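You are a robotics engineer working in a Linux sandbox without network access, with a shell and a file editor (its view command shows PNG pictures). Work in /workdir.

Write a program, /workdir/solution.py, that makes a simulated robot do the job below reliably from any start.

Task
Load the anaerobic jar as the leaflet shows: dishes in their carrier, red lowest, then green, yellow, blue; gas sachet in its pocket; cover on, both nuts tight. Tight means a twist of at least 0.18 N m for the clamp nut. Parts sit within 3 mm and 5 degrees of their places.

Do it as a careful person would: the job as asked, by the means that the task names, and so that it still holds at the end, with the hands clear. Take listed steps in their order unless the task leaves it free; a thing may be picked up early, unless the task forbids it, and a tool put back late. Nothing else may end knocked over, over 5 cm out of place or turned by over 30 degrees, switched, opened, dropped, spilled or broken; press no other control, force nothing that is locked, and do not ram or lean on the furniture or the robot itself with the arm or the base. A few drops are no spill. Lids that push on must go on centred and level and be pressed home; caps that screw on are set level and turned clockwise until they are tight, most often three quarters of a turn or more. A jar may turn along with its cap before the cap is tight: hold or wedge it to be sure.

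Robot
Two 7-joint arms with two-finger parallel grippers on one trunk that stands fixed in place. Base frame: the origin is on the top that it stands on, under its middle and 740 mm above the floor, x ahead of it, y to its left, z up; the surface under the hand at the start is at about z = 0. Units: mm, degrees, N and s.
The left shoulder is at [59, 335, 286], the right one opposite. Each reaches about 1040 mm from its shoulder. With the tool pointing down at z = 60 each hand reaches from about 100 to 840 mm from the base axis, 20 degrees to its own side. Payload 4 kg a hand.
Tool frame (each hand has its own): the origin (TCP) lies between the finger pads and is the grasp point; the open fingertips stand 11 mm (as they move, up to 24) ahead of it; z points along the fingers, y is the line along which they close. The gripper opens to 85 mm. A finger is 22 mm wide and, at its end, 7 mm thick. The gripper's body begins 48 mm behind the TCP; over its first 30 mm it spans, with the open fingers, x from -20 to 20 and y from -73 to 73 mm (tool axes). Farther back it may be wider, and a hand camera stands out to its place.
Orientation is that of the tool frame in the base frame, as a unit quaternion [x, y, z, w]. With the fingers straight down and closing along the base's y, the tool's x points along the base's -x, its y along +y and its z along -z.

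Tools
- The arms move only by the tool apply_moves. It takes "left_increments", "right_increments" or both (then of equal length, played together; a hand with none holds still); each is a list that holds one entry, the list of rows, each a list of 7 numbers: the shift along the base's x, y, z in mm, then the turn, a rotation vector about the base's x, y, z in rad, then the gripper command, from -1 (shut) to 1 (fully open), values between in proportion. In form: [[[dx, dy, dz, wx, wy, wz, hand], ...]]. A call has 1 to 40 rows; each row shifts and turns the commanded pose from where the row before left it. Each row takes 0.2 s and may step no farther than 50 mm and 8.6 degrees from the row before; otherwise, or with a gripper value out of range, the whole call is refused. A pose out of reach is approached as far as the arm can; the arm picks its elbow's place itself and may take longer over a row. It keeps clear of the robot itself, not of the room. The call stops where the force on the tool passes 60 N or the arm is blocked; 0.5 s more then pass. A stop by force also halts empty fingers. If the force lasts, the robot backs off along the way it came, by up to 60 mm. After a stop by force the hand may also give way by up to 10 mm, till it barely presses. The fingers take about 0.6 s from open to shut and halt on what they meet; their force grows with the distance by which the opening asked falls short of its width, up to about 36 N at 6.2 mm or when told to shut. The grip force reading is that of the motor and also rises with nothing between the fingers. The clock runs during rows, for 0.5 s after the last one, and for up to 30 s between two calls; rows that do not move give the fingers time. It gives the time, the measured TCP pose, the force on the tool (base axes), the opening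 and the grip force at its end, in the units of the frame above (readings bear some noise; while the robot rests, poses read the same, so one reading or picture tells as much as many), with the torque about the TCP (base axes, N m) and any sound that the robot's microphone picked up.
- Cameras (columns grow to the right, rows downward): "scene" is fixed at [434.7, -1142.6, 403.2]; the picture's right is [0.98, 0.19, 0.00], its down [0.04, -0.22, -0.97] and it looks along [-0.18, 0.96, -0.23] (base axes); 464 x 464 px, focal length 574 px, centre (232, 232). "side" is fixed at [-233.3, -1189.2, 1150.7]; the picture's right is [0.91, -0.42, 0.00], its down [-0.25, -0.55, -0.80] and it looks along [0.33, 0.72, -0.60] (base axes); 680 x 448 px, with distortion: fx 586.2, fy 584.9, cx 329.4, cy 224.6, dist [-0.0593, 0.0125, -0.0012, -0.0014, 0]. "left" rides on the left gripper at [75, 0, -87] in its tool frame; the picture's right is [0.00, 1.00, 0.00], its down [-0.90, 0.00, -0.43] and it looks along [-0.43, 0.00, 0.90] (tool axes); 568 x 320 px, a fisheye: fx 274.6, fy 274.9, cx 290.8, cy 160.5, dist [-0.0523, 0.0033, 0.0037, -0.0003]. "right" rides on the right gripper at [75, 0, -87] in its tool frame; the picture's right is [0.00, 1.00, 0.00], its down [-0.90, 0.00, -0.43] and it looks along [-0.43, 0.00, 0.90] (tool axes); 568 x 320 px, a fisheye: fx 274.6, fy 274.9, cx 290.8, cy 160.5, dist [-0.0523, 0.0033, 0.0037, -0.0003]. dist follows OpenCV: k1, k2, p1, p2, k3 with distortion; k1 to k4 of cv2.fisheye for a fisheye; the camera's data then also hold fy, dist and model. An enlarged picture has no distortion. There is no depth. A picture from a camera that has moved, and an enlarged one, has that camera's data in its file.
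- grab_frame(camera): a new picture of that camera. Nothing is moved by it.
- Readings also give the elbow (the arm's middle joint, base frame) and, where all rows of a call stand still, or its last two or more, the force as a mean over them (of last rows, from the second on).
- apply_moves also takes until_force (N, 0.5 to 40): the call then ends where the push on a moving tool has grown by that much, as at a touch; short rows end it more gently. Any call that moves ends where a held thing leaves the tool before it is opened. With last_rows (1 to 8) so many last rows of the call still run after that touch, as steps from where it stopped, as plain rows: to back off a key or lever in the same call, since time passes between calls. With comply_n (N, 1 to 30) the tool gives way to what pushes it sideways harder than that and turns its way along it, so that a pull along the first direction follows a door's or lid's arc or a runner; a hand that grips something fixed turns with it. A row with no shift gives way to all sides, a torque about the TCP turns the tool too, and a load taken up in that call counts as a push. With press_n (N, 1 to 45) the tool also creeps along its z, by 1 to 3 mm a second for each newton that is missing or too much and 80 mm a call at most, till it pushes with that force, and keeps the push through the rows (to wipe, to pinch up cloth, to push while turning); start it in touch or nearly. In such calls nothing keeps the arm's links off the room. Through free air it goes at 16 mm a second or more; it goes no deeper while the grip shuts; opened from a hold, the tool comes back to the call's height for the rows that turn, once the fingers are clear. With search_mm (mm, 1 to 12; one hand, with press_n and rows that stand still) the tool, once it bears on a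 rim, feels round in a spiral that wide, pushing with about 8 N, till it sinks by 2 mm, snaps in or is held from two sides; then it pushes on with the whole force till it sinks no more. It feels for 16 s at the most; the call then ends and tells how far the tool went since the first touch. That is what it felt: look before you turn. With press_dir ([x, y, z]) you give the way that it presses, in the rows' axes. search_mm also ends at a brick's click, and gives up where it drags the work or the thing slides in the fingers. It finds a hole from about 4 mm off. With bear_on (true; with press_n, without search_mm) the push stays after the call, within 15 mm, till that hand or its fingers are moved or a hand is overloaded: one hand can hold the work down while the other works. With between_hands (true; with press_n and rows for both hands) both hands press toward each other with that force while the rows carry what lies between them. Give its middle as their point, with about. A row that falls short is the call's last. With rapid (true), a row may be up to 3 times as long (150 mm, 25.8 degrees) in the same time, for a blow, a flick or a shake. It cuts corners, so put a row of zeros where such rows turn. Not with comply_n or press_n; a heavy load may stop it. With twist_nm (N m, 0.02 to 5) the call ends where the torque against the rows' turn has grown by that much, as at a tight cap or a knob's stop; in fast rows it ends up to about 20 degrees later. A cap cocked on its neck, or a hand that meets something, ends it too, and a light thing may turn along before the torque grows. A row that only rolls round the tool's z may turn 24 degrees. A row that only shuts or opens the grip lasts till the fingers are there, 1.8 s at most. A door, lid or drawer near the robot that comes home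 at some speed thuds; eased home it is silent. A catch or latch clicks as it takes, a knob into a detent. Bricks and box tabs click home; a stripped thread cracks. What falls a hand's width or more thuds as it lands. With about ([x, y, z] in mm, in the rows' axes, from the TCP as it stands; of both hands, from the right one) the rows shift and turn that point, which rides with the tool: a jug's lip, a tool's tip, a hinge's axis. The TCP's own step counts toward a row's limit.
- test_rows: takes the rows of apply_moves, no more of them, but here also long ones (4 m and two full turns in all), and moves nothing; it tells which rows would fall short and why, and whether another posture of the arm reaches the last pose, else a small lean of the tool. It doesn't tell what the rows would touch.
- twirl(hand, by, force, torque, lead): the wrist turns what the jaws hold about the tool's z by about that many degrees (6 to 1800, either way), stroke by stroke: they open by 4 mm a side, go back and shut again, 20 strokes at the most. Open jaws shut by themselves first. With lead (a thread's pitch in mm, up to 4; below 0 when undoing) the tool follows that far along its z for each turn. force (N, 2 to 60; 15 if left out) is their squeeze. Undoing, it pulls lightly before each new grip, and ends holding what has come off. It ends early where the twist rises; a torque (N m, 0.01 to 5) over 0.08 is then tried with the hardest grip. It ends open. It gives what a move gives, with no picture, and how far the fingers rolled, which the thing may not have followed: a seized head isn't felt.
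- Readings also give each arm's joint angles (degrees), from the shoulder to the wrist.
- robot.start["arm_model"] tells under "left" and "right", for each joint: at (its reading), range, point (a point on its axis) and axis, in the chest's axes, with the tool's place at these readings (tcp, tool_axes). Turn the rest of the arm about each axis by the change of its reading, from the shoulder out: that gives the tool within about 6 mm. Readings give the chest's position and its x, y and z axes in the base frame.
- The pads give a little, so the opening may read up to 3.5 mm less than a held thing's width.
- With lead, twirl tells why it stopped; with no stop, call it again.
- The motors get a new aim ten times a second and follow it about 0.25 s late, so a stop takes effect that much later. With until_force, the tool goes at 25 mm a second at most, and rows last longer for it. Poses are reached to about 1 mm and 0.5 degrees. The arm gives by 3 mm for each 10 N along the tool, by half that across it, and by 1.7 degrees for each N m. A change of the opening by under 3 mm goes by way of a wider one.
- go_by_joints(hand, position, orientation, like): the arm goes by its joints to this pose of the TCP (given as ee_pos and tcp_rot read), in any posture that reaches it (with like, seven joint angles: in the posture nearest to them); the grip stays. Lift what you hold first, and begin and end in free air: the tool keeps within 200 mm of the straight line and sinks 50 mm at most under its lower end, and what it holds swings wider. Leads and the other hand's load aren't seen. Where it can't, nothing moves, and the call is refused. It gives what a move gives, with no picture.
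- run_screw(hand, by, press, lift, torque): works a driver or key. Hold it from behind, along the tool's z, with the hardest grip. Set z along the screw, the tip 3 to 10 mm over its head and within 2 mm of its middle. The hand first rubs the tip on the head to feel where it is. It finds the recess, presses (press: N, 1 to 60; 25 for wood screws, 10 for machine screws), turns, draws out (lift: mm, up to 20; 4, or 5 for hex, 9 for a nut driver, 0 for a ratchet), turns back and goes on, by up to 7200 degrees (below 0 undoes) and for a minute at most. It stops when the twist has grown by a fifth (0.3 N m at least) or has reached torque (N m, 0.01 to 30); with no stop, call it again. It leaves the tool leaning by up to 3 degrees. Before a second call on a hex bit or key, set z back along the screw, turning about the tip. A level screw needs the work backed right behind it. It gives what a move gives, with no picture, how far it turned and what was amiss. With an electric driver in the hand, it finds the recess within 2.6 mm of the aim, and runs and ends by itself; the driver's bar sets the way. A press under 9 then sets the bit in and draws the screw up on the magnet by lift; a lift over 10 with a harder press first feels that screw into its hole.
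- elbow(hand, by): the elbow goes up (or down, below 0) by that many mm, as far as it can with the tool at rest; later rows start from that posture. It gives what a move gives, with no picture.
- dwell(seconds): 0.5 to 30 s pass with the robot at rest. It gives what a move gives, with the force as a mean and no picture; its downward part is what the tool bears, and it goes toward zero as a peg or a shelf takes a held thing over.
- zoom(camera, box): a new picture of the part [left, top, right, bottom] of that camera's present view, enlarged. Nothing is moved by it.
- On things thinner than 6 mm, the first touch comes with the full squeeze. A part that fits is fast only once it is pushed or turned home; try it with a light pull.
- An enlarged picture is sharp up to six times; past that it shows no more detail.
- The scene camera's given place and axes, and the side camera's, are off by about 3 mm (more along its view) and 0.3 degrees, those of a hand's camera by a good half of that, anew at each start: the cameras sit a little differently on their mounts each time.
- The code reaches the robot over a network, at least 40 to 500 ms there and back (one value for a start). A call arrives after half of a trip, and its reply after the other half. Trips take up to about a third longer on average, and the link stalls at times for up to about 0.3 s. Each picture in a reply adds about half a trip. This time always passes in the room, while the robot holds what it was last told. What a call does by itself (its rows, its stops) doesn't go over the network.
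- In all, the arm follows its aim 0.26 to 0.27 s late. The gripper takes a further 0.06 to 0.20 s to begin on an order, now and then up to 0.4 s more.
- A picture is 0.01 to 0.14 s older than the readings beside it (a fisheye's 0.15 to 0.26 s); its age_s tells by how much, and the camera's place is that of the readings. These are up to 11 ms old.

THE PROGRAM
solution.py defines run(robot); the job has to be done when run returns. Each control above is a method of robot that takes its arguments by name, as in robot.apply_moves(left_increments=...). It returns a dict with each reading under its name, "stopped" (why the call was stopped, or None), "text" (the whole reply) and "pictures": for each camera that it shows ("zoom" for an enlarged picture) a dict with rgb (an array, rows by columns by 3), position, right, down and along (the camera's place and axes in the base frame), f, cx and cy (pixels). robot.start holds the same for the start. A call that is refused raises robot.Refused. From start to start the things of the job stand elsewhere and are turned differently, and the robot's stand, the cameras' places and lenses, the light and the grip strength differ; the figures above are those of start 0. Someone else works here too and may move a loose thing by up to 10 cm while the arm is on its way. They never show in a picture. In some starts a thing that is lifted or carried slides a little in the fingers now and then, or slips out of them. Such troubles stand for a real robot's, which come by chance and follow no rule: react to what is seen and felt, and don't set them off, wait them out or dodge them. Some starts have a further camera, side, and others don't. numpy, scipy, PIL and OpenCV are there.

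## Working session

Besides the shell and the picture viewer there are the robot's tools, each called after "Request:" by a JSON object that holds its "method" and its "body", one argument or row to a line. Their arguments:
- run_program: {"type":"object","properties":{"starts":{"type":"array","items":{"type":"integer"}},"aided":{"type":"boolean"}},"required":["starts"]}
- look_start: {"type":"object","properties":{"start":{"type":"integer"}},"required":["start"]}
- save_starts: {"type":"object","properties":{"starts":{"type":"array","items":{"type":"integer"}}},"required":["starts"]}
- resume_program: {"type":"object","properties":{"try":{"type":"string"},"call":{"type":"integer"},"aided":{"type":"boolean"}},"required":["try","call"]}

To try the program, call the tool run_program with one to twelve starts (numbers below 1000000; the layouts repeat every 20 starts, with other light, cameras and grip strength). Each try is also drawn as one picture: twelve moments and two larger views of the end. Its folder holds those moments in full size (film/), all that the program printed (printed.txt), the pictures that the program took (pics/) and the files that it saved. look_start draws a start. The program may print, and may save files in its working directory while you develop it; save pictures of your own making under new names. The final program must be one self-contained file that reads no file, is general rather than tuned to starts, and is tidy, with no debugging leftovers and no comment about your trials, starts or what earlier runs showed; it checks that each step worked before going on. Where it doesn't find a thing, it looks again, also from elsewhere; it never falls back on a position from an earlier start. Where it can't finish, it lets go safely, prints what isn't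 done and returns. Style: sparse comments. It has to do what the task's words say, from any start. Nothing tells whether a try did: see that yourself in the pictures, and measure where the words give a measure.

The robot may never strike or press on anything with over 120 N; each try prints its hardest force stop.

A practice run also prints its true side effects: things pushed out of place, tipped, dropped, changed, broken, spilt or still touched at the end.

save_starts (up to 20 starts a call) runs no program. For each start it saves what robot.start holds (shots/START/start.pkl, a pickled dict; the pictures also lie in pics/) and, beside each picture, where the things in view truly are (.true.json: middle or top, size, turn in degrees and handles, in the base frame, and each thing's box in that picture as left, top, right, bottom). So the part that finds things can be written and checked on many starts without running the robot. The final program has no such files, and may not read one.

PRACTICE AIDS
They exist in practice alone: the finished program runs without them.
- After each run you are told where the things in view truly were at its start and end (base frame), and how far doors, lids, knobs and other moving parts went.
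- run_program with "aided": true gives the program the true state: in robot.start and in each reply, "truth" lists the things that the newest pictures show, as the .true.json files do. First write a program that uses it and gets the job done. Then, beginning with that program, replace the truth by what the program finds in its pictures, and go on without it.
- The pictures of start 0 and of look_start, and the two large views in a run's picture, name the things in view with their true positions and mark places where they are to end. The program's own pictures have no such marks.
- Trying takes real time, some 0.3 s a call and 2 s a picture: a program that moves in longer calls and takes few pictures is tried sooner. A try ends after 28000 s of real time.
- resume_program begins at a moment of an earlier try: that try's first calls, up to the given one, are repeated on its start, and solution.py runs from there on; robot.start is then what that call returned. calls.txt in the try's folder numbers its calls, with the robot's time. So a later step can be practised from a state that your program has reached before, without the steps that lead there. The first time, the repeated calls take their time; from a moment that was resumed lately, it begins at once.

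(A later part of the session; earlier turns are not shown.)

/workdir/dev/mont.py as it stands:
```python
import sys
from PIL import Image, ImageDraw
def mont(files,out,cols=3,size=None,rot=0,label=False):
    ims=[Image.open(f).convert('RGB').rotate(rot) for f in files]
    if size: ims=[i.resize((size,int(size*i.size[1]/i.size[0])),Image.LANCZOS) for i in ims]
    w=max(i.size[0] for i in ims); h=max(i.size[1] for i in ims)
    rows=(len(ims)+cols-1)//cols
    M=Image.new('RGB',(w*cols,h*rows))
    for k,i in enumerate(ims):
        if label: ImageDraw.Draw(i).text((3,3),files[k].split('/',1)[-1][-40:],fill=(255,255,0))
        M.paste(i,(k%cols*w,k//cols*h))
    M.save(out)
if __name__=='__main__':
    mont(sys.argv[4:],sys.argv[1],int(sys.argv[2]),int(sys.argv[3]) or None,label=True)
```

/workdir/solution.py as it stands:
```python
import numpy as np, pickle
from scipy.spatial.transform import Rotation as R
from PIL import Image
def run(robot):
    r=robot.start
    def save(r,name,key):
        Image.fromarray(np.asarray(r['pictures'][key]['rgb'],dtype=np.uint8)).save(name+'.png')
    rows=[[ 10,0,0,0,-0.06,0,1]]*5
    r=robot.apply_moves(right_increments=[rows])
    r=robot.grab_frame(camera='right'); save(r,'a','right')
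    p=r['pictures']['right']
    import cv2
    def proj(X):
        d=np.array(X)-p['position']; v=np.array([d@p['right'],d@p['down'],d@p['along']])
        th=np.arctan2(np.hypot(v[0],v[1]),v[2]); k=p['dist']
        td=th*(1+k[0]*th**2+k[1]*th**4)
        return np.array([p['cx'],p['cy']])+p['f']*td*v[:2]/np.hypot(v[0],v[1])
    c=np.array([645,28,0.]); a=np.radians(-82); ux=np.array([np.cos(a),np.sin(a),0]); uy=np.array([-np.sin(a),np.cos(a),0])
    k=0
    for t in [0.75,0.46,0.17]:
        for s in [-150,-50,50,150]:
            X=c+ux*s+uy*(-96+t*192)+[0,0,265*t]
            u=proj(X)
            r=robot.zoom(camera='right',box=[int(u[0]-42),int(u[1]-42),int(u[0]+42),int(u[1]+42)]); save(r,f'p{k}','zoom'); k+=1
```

View /workdir/pics/m.png

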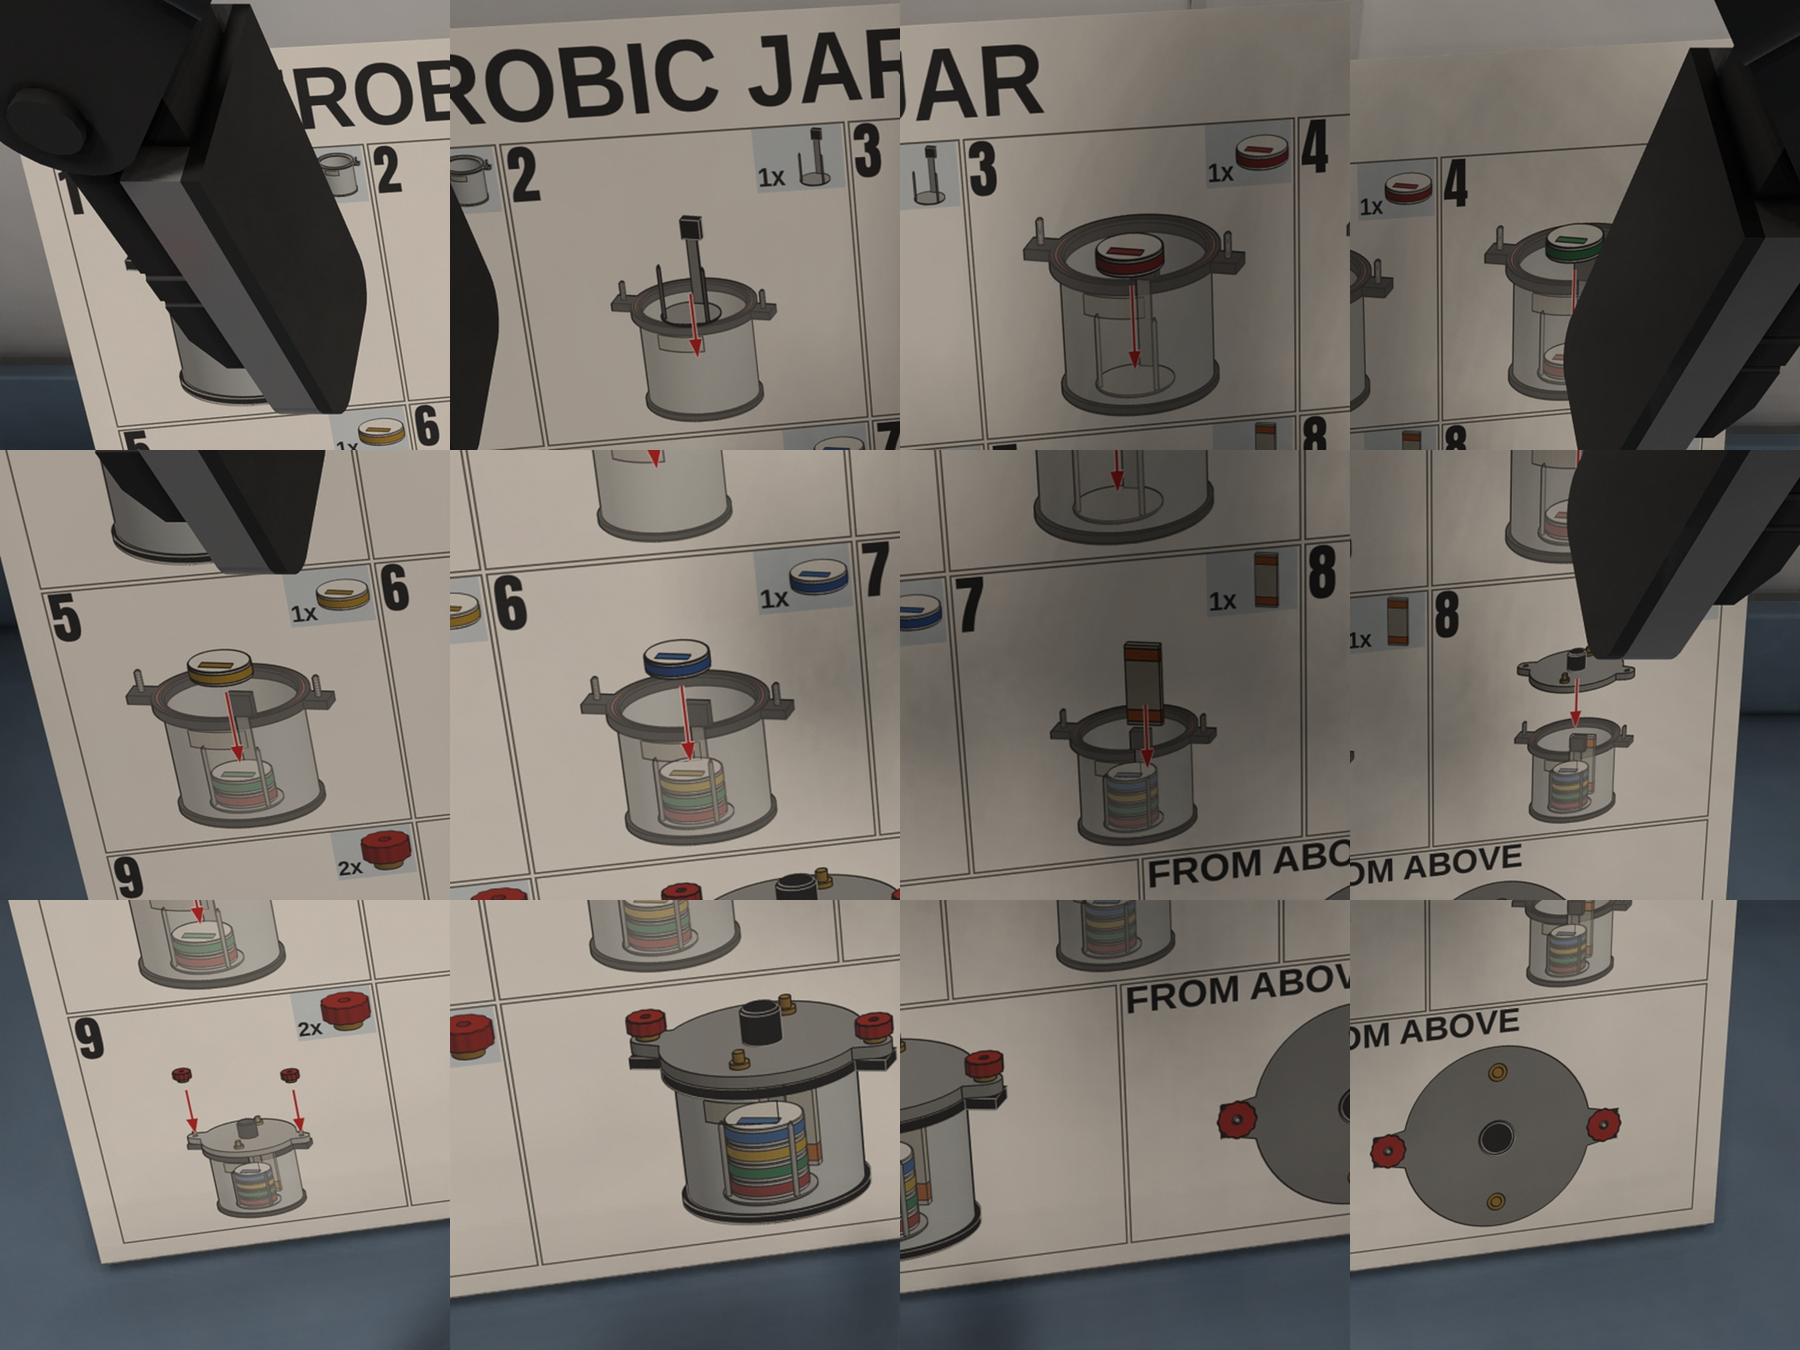

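```bash
cd /workdir; cat > dev/base0.py <<'E'
import numpy as np, pickle
from scipy.spatial.transform import Rotation as R
from PIL import Image
DOWN=R.from_quat([0,1,0,0])
def ori(yaw,pitch=0,roll=0):
    return R.from_euler('z',yaw,degrees=True)*R.from_euler('y',pitch,degrees=True)*R.from_euler('x',roll,degrees=True)*DOWN
class Rig:
    def __init__(s,robot):
        s.robot=robot; s.r=robot.start; s.g={'left':1,'right':1}
    def pose(s,h): return np.array(s.r[h+'_ee_pos'],float),R.from_quat(s.r[h+'_tcp_rot'])
    def move(s,h,p,q=None,g=None,step=40,**kw):
        p0,q0=s.pose(h)
        if q is None: q=q0
        if g is not None: s.g[h]=g
        d=np.array(p)-p0; w=(q*q0.inv()).as_rotvec()
        n=int(max(1,np.ceil(np.linalg.norm(d)/step),np.ceil(np.linalg.norm(w)/0.14)))
        rows=[[*(d/n),*(w/n),s.g[h]]]*n
        s.r=s.robot.apply_moves(**{h+'_increments':[[list(map(float,x)) for x in rows]]},**kw)
        p1,q1=s.pose(h)
        print('move',h,np.round(p,1),'err',np.round(p1-p,1),round(np.degrees((q1*q.inv()).magnitude()),2),s.r['stopped'],s.r[h+'_joint angles'],s.r[h+'_ft_force'],s.r[h+'_width'])
        return s.r
    def proj(s,h,X):
        p,q=s.pose(h)
        v=q.inv().apply(np.array(X)-p)-[75,0,-87]
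        v=np.array([v[1],-0.9024*v[0]-0.4309*v[2],-0.4309*v[0]+0.9024*v[2]])
        th=np.arctan2(np.hypot(v[0],v[1]),v[2]); td=th*(1-0.0523*th**2+0.0033*th**4)
        return np.array([290.8,160.5])+274.6*td*v[:2]/np.hypot(v[0],v[1]),np.linalg.norm(v)
    def zoom(s,h,X,rad):
        u,d=s.proj(h,X); k=rad/d*274
        b=[max(0,int(u[0]-k)),max(0,int(u[1]-k)),min(568,int(u[0]+k)),min(320,int(u[1]+k))]
        return s.robot.zoom(camera=h,box=b)['pictures']['zoom']
    def aim(s,h,X,dist,yaw,elev,off=0):
        # camera at dist from X, looking along azimuth yaw, at elevation elev; X is off degrees above the picture's middle
        q=ori(yaw,-(64.47-elev+off))
        a=np.radians([yaw,elev]); d=np.array([np.cos(a[0])*np.cos(a[1]),np.sin(a[0])*np.cos(a[1]),-np.sin(a[1])])
        c=np.array(X)-dist*d
        return s.move(h,c-q.apply([75,0,-87]),q)
E
cat dev/base0.py > solution.py; cat >> solution.py <<'E'
def run(robot):
    g=Rig(robot)
    J=[371,59,60]
    g.aim('right',J,330,0,90,off=20); g.zoom('right',[371,59,110],105); g.zoom('right',[371,59,10],60)
    g.aim('right',J,330,0,55,off=10); g.zoom('right',J,110)
    g.aim('right',J,330,60,55,off=10); g.zoom('right',J,110)
    g.aim('right',J,330,-60,55,off=10); g.zoom('right',J,110)
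    C=[389,-190,10]
    g.aim('right',C,330,0,90,off=20); g.zoom('right',C,105)
    g.aim('right',C,300,0,50,off=10); g.zoom('right',C,105)
    S=[197,-218,50]
    g.move('right',[300,-200,300],ori(0))
    g.aim('right',S,250,0,90,off=20); g.zoom('right',S,60)
    g.move('right',[300,-200,300],ori(0))
    K=[332,256,50]
    g.aim('left',K,280,0,90,off=20); g.zoom('left',K,60)
    g.aim('left',K,260,0,45,off=10); g.zoom('left',K,70)
    g.aim('left',K,260,-70,45,off=10); g.zoom('left',K,70)
    g.zoom('left',[251,247,9],25)
    g.zoom('left',[314,355,9],40)
E
```

```text
(no output)
```

Request:
{"method": "run_program", "body": {
  "starts": [0]
}}

```text
start 0: the program ran to its end; ended at 29 s after 25 calls; force stops 0; side effects: none; picture: runs/004_start0/film.png
truly, at the start (base frame, mm): anaerobic jar middle [371.0, 59.0, 69.0], turned 155.0 degrees; dish carrier middle [332.0, 256.0, 50.0], turned -156.0 degrees; culture dish middle [179.0, 298.0, 8.0], turned -133.0 degrees; culture dish middle [314.0, 355.0, 8.0], turned -22.0 degrees; culture dish middle [216.0, 447.0, 8.0], turned 126.0 degrees; culture dish middle [129.0, 10.0, 8.0], turned -147.0 degrees; gas sachet middle [197.0, -218.0, 53.0], turned -112.0 degrees; jar cover middle [389.0, -190.0, 18.0], turned -58.0 degrees; clamp nut middle [251.0, 247.0, 9.0], turned -98.0 degrees; clamp nut middle [140.0, 117.0, 9.0], turned 98.0 degrees; jar leaflet middle [645.0, 28.0, 133.0], turned -82.0 degrees; sachet stand middle [197.0, -218.0, 15.0], turned -112.0 degrees
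truly, at the end (base frame, mm): anaerobic jar middle [371.0, 59.0, 69.0], turned 155.0 degrees; dish carrier middle [332.0, 256.0, 50.0], turned -156.0 degrees; culture dish middle [179.0, 298.0, 8.0], turned -133.0 degrees; culture dish middle [314.0, 355.0, 8.0], turned -22.0 degrees; culture dish middle [216.0, 447.0, 8.0], turned 126.0 degrees; culture dish middle [129.0, 10.0, 8.0], turned -147.0 degrees; gas sachet middle [197.0, -218.0, 53.0], turned -112.0 degrees; jar cover middle [389.0, -190.0, 18.0], turned -58.0 degrees; clamp nut middle [251.0, 247.0, 9.0], turned -98.0 degrees; clamp nut middle [140.0, 117.0, 9.0], turned 98.0 degrees; sachet stand middle [197.0, -218.0, 15.0], turned -112.0 degrees; float bell middle [320.0, -410.0, 18.0], turned -90.0 degrees; silicone bung middle [240.0, -490.0, 16.0], turned -90.0 degrees; jar leaflet middle [645.0, 28.0, 133.0], turned -82.0 degrees
move right [437.3  59.  296.2] err [ 0.9 -0.3  1.8] 0.26 None [43.4, 36.6, -0.2, 56.6, -3.7, 91.0, 136.7] [-0.6, -0.8, -0.2] 85.2
move right [281.4  59.  273.3] err [-1.7 -1.  -2.6] 0.59 None [75.4, 16.1, 2.6, 98.0, 21.0, 61.4, 97.4] [-0.2, -0.6, -0.3] 85.2
move right [326.2 -18.6 273.3] err [ 1.6 -0.   0.9] 0.59 None [-15.8, 15.2, -74.2, 110.7, 18.7, 46.9, 173.6] [0.3, 0.0, 0.0] 85.2
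move right [326.2 136.6 273.3] err [-1.7  0.6 -0.9] 0.49 None [62.9, 42.9, -14.6, 54.0, 24.0, 97.5, 45.7] [0.1, -0.8, 0.1] 85.2
move right [ 455.3 -190.   246.2] err [ 1.3  1.5 -0.1] 0.41 None [-19.2, 35.2, -62.0, 89.4, 27.8, 78.3, 134.1] [-0.5, -0.7, -0.1] 85.2
move right [ 300.5 -190.   191.7] err [-0.6 -2.6  0.6] 0.74 None [-31.0, -12.8, -67.5, 140.4, 8.0, 25.6, 134.9] [0.3, 0.5, 0.0] 85.2
move right [ 300 -200  300] err [-0.8  0.7  0.1] 0.58 None [-17.2, -3.9, -41.6, 110.6, -3.1, 72.1, 156.9] [-0.3, 0.4, -0.1] 85.2
move right [ 263.3 -218.   206.2] err [ 0.3 -2.3 -1.9] 0.27 None [-15.5, 3.5, -41.9, 125.5, -0.1, 57.0, 153.5] [0.7, 0.5, -0.3] 85.2
move right [ 300 -200  300] err [-2.3  0.6  1.1] 0.28 None [-15.6, -4.0, -40.4, 110.6, -2.7, 72.3, 156.0] [0.5, 0.1, -0.1] 85.2
move left [398.3 256.  236.2] err [-0.1  1.6  0.3] 0.34 None [49.5, 16.8, 49.1, 106.2, -13.3, 68.8, -175.6] [0.3, 0.4, -0.3] 85.4
move left [256.2 256.  195. ] err [33.2  0.3 10. ] 8.27 None [147.2, 24.9, 145.6, 145.0, -23.0, 36.4, -165.4] [1.3, -0.4, 0.2] 85.4
move left [306.1 327.2 195. ] err [-15.1 -69.5  10.2] 68.27 None [161.2, 20.2, 154.5, 144.9, -13.2, 32.8, -175.1] [0.2, 0.2, 0.6] 85.4
```

```bash
cd /workdir; python3 dev/mont.py pics/m.png 3 0 $(ls runs/004_start0/pics/*zoom.png | head -6);  python3 dev/mont.py pics/m2.png 3 0 $(ls runs/004_start0/pics/*zoom.png | tail -n +7)
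```

```text
(no output)
```

View /workdir/pics/m.png

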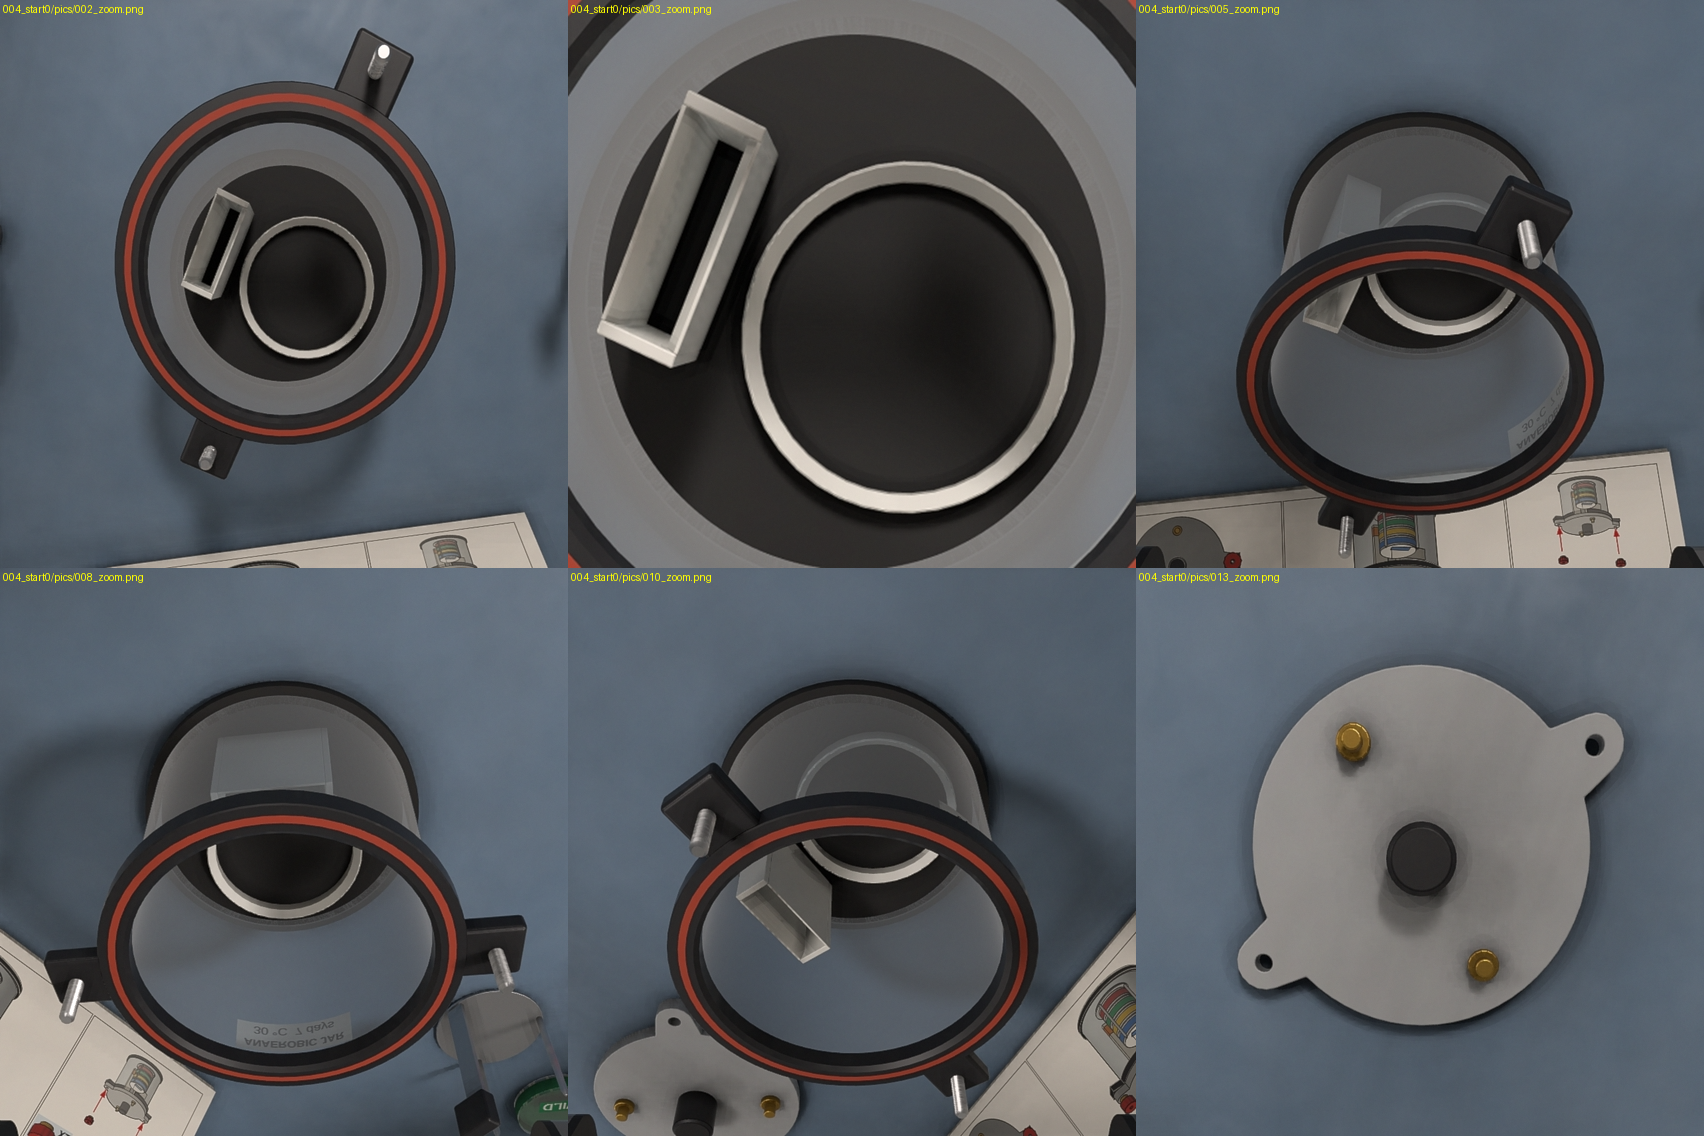

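View /workdir/pics/m2.png

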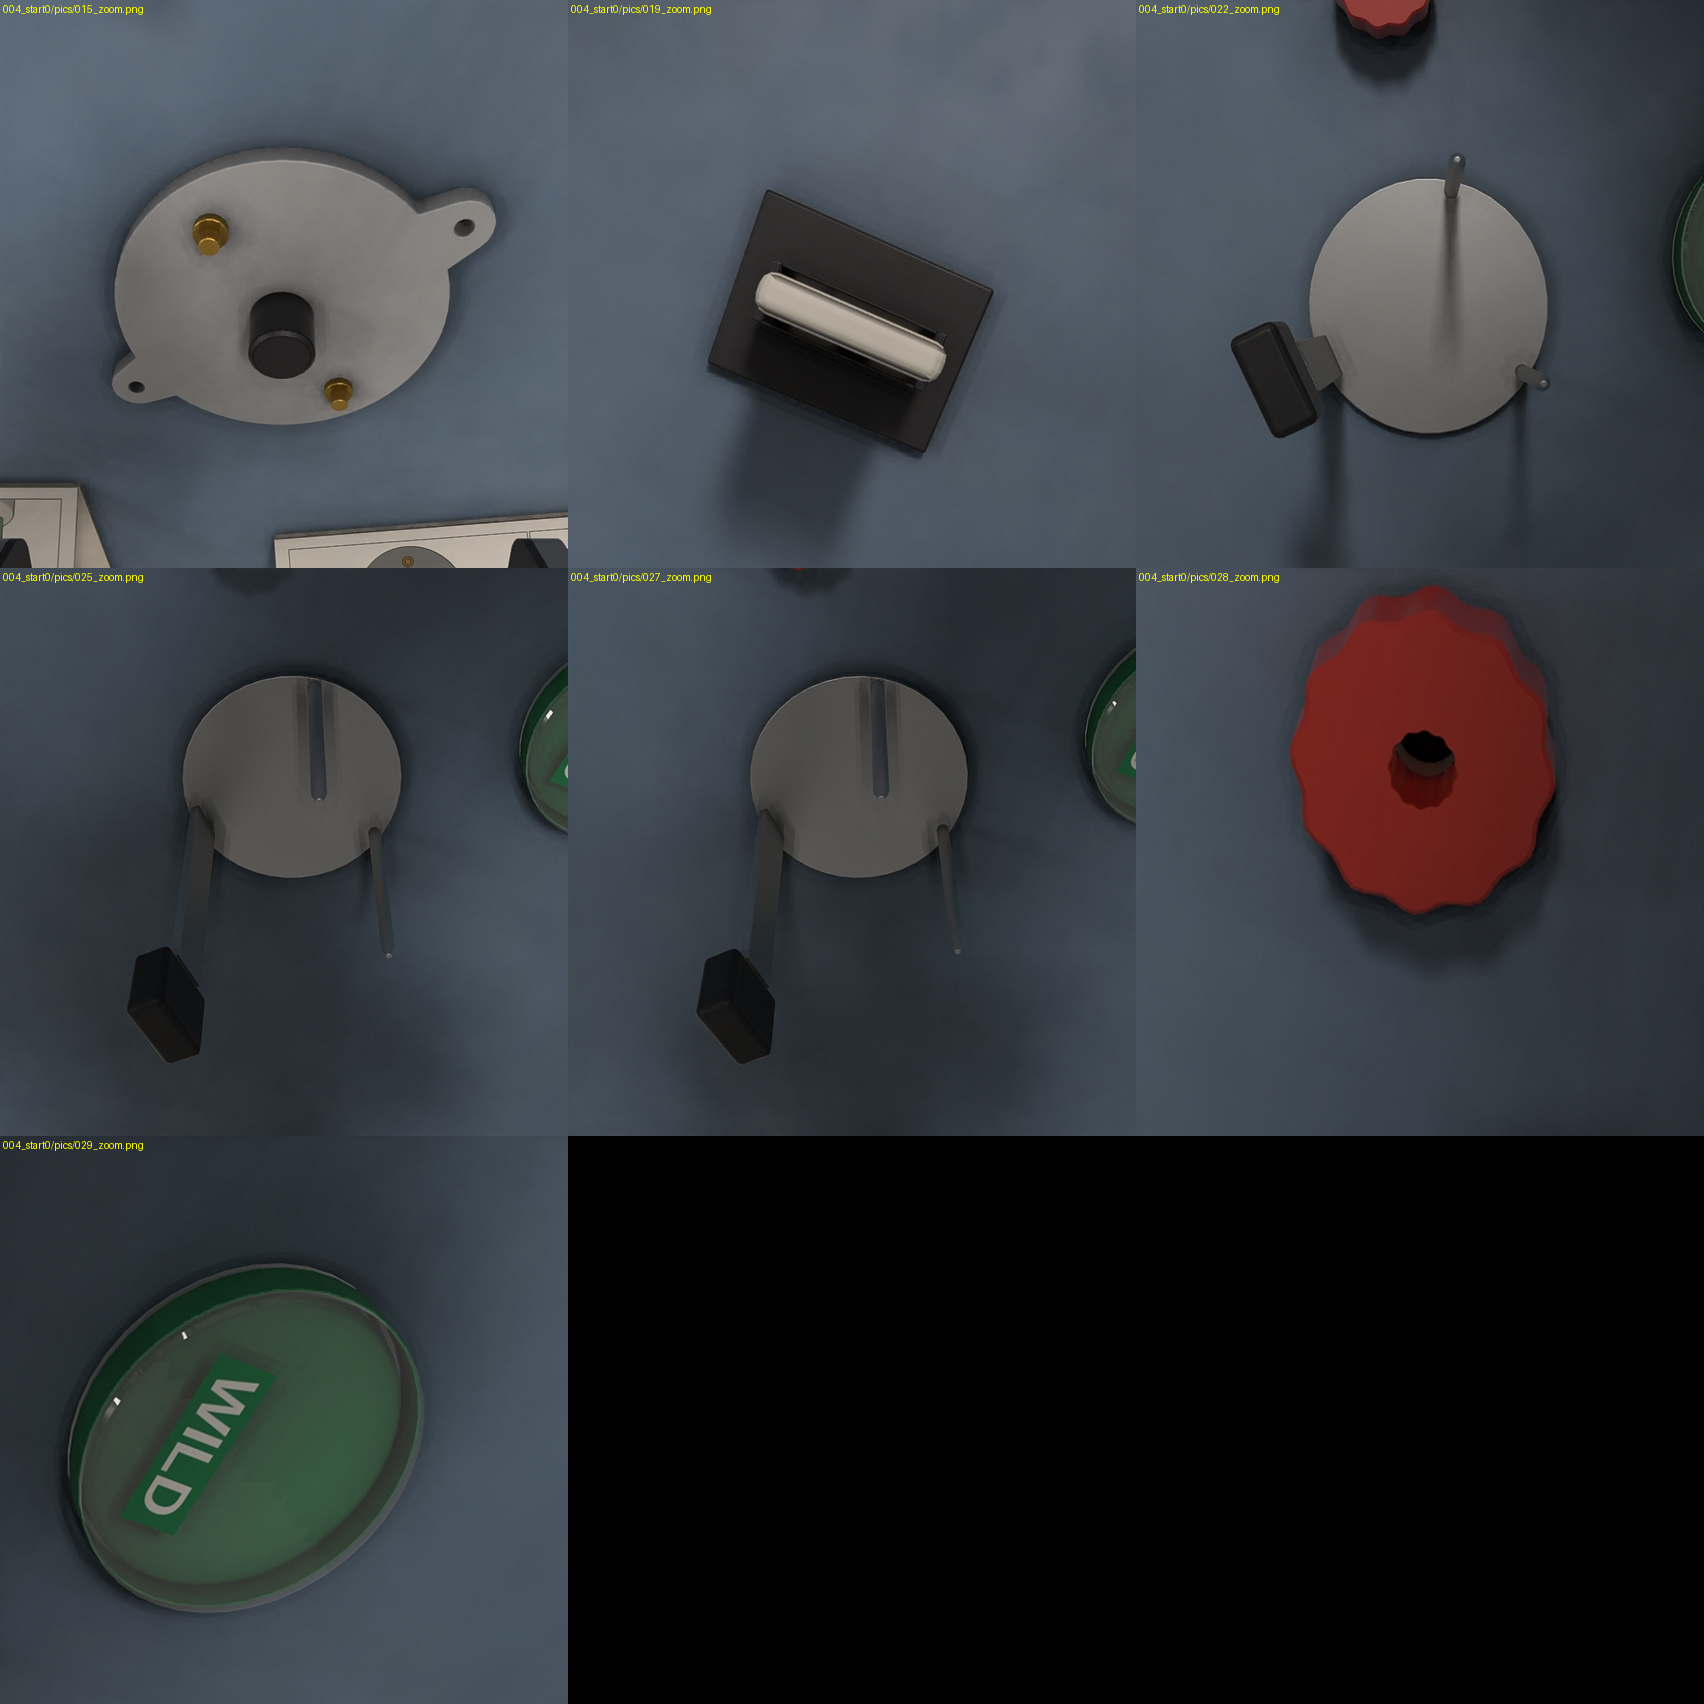

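```bash
cd /workdir; cat > dev/geo.py <<'E'
import numpy as np, json, cv2
from PIL import Image
def load(f):
    f=f.replace('.png','')
    p={k:(np.array(v,float) if isinstance(v,list) else v) for k,v in json.load(open(f+'.json')).items()}
    p['rgb']=np.array(Image.open(f+'.png').convert('RGB')); return p
def ray(p,u):
    u=np.atleast_2d(u).astype(float)
    x=(u[:,0]-p['cx'])/p['f']; y=(u[:,1]-p['cy'])/p.get('fy',p['f'])
    d=x[:,None]*p['right']+y[:,None]*p['down']+p['along']
    return d/np.linalg.norm(d,axis=1)[:,None]
def onz(p,u,z):
    d=ray(p,u); return p['position']+d*((z-p['position'][2])/d[:,2])[:,None]
def proj(p,X):
    d=np.asarray(X,float)-p['position']; v=np.stack([d@p['right'],d@p['down'],d@p['along']],-1)
    if p.get('model')=='fisheye':
        r=np.hypot(v[...,0],v[...,1])+1e-9; th=np.arctan2(r,v[...,2]); k=p['dist']
        s=th*(1+k[0]*th**2+k[1]*th**4+k[2]*th**6+k[3]*th**8)/r
    else: s=1/v[...,2]
    return np.stack([p['cx']+p['f']*s*v[...,0],p['cy']+p.get('fy',p['f'])*s*v[...,1]],-1)
def tri(obs):
    A=np.zeros((3,3)); b=np.zeros(3)
    for p,u in obs:
        d=ray(p,u)[0]; M=np.eye(3)-np.outer(d,d); A+=M; b+=M@p['position']
    X=np.linalg.solve(A,b)
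    return X,[round(float(np.linalg.norm(proj(p,X)-u)),1) for p,u in obs]
def loc(X,c,yaw):
    a=np.radians(yaw); d=np.asarray(X)[...,:2]-c
    return np.round(np.stack([d[...,0]*np.cos(a)+d[...,1]*np.sin(a),-d[...,0]*np.sin(a)+d[...,1]*np.cos(a),np.asarray(X)[...,2]],-1),1)
def ortho(p,c,yaw,z,half,res):
    a=np.radians(yaw); g=np.arange(-half,half+1e-6,res); U,V=np.meshgrid(g,-g)
    X=np.stack([c[0]+U*np.cos(a)-V*np.sin(a),c[1]+U*np.sin(a)+V*np.cos(a),np.full_like(U,z)],-1)
    u=proj(p,X).astype(np.float32)
    return cv2.remap(p['rgb'],u[...,0],u[...,1],cv2.INTER_LINEAR)
E
cat > dev/t1.py <<'E'
from geo import *
P={k:load(f'../runs/004_start0/pics/{k:03d}_zoom') for k in [2,3,5,8,10,13,15,19,22,25,28,29]}
J=([371,59],155)
def T(n,fr,*obs):
    X,e=tri([(P[k],np.array(u,float)) for k,u in obs]); print(n,loc(X,*fr),e)
T('stud A top',J,(2,(384,51)),(5,(1534-1136,261)),(8,(72-0,1014-568)) if 0 else (10,(699-568,846-568)))
T('stud A top',J,(2,(384,51)),(8,(67,1016-568)))
T('stud B top',J,(2,(206,463)),(10,(961-568,1112-568)),(8,(506,983-568)))
T('pocket c1',J,(3,(689-568,91)),(10,(737-568,897-568)))
T('pocket c2',J,(3,(598-568,330)),(10,(803-568,962-568)),(5,(1303-1136,322)))
T('pocket c3',J,(3,(672-568,366)),(10,(829-568,948-568)),(5,(1337-1136,332)))
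T('lug c',J,(2,(361,28)),(5,(1511-1136,176)))
C=([389,-190],-58)
T('hole1',C,(13,(1594-1136,745-568)),(15,(464,227)))
T('hole2',C,(13,(1264-1136,962-568)),(15,(136,386)))
T('knob',C,(13,(1421-1136,860-568)),(15,(282,357)))
T('valve',C,(13,(1351-1136,738-568)),(15,(209,248)))
T('valve',C,(13,(1484-1136,968-568)),(15,(339,404)))
K=([332,256],-156)
T('rod1',K,(22,(1457-1136,159)),(25,(319,798-568)))
T('rod2',K,(22,(1544-1136,383)),(25,(388,954-568)))
T('rod1 foot',K,(22,(1451-1136,193)),(25,(315,685-568)))
T('rod2 foot',K,(22,(1522-1136,372)),(25,(375,832-568)))
T('blk',K,(22,(1232-1136,341)),(25,(128,1007-568)))
T('blk',K,(22,(1279-1136,321)),(25,(162,996-568)))
T('blk',K,(22,(1319-1136,419)),(25,(200,1052-568)))
T('blk',K,(22,(1277-1136,438)),(25,(168,1063-568)))
print(loc(onz(P[22],[(1428-1136,178),(1310-1136,305),(1548-1136,305),(1428-1136,433),(1326-1136,336),(1342-1136,374)],2),*K))
for z in (110,114,118):
  for k in (2,8): 
    u=[(285,81),(285,443),(115,262),(455,262),(285,122),(285,415),(147,262),(422,262)] if k==2 else [(280,819-568),(280,1079-568),(112,950-568),(453,950-568)]
    X=loc(onz(P[k],u,z),*J); print(z,k,np.hypot(X[:,0],X[:,1]).round(1))
E
cd dev; python3 t1.py
```

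```text
stud A top [ 81.2  -0.2 137.2] [2.5, 1.7, 3.1]
stud A top [  1.7  37.9 230.3] [277.8, 253.0]
stud B top [ -2.7   4.1 195.2] [198.7, 116.1, 270.8]
pocket c1 [22.2 46.8 61.1] [4.8, 1.9]
pocket c2 [-25.9  45.8  62. ] [4.4, 2.5, 1.4]
pocket c3 [-25.7  29.8  61.6] [6.2, 2.8, 1.6]
lug c [ 91.5  10.9 111.6] [0.8, 0.9]
hole1 [-81.    2.1   7.7] [2.0, 2.2]
hole2 [84.2  1.2  8.6] [0.9, 0.9]
knob [ 1.8  2.1 33.9] [1.6, 1.6]
valve [  1.5 -49.9  21.4] [1.2, 1.2]
valve [ 2.1 53.6 19.9] [1.7, 1.6]
rod1 [ 27.5 -20.   64.4] [0.5, 0.5]
rod2 [-23.8 -19.6  64.5] [0.2, 0.2]
rod1 foot [ 27.1 -19.9   1. ] [1.2, 1.2]
rod2 foot [-24.1 -19.7   2.2] [1.0, 1.0]
blk [12.3 37.2 97.3] [0.7, 0.7]
blk [12.1 27.3 97.5] [2.0, 1.6]
blk [-8.4 28.1 97.4] [0.7, 0.6]
blk [-8.4 37.6 97.7] [0.2, 0.2]
[[ 33.1 -15.3   2. ]
 [ 17.1  28.3   2. ]
 [-10.3 -33.    2. ]
 [-28.5  12.3   2. ]
 [  7.9  27.9   2. ]
 [ -3.3  28.2   2. ]]
110 2 [70.7 75.1 73.  72.8 56.7 61.6 59.3 58.8]
110 8 [60.1 76.7 67.9 66.9]
114 2 [69.7 74.  71.9 71.7 56.  60.9 58.5 57.9]
114 8 [62.4 71.9 66.9 65.9]
118 2 [68.7 73.  70.9 70.7 55.2 60.  57.6 57.1]
118 8 [64.7 67.2 66.1 65.1]
```

```bash
cd /workdir; python3 dev/mont.py pics/m.png 5 340 $(for i in $(seq 0 19); do echo shots/$i/pics/000_scene.png; done); python3 dev/mont.py pics/m2.png 4 430 $(for i in $(seq 0 19); do echo shots/$i/pics/000_right.png; done)
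```

```text
(no output)
```

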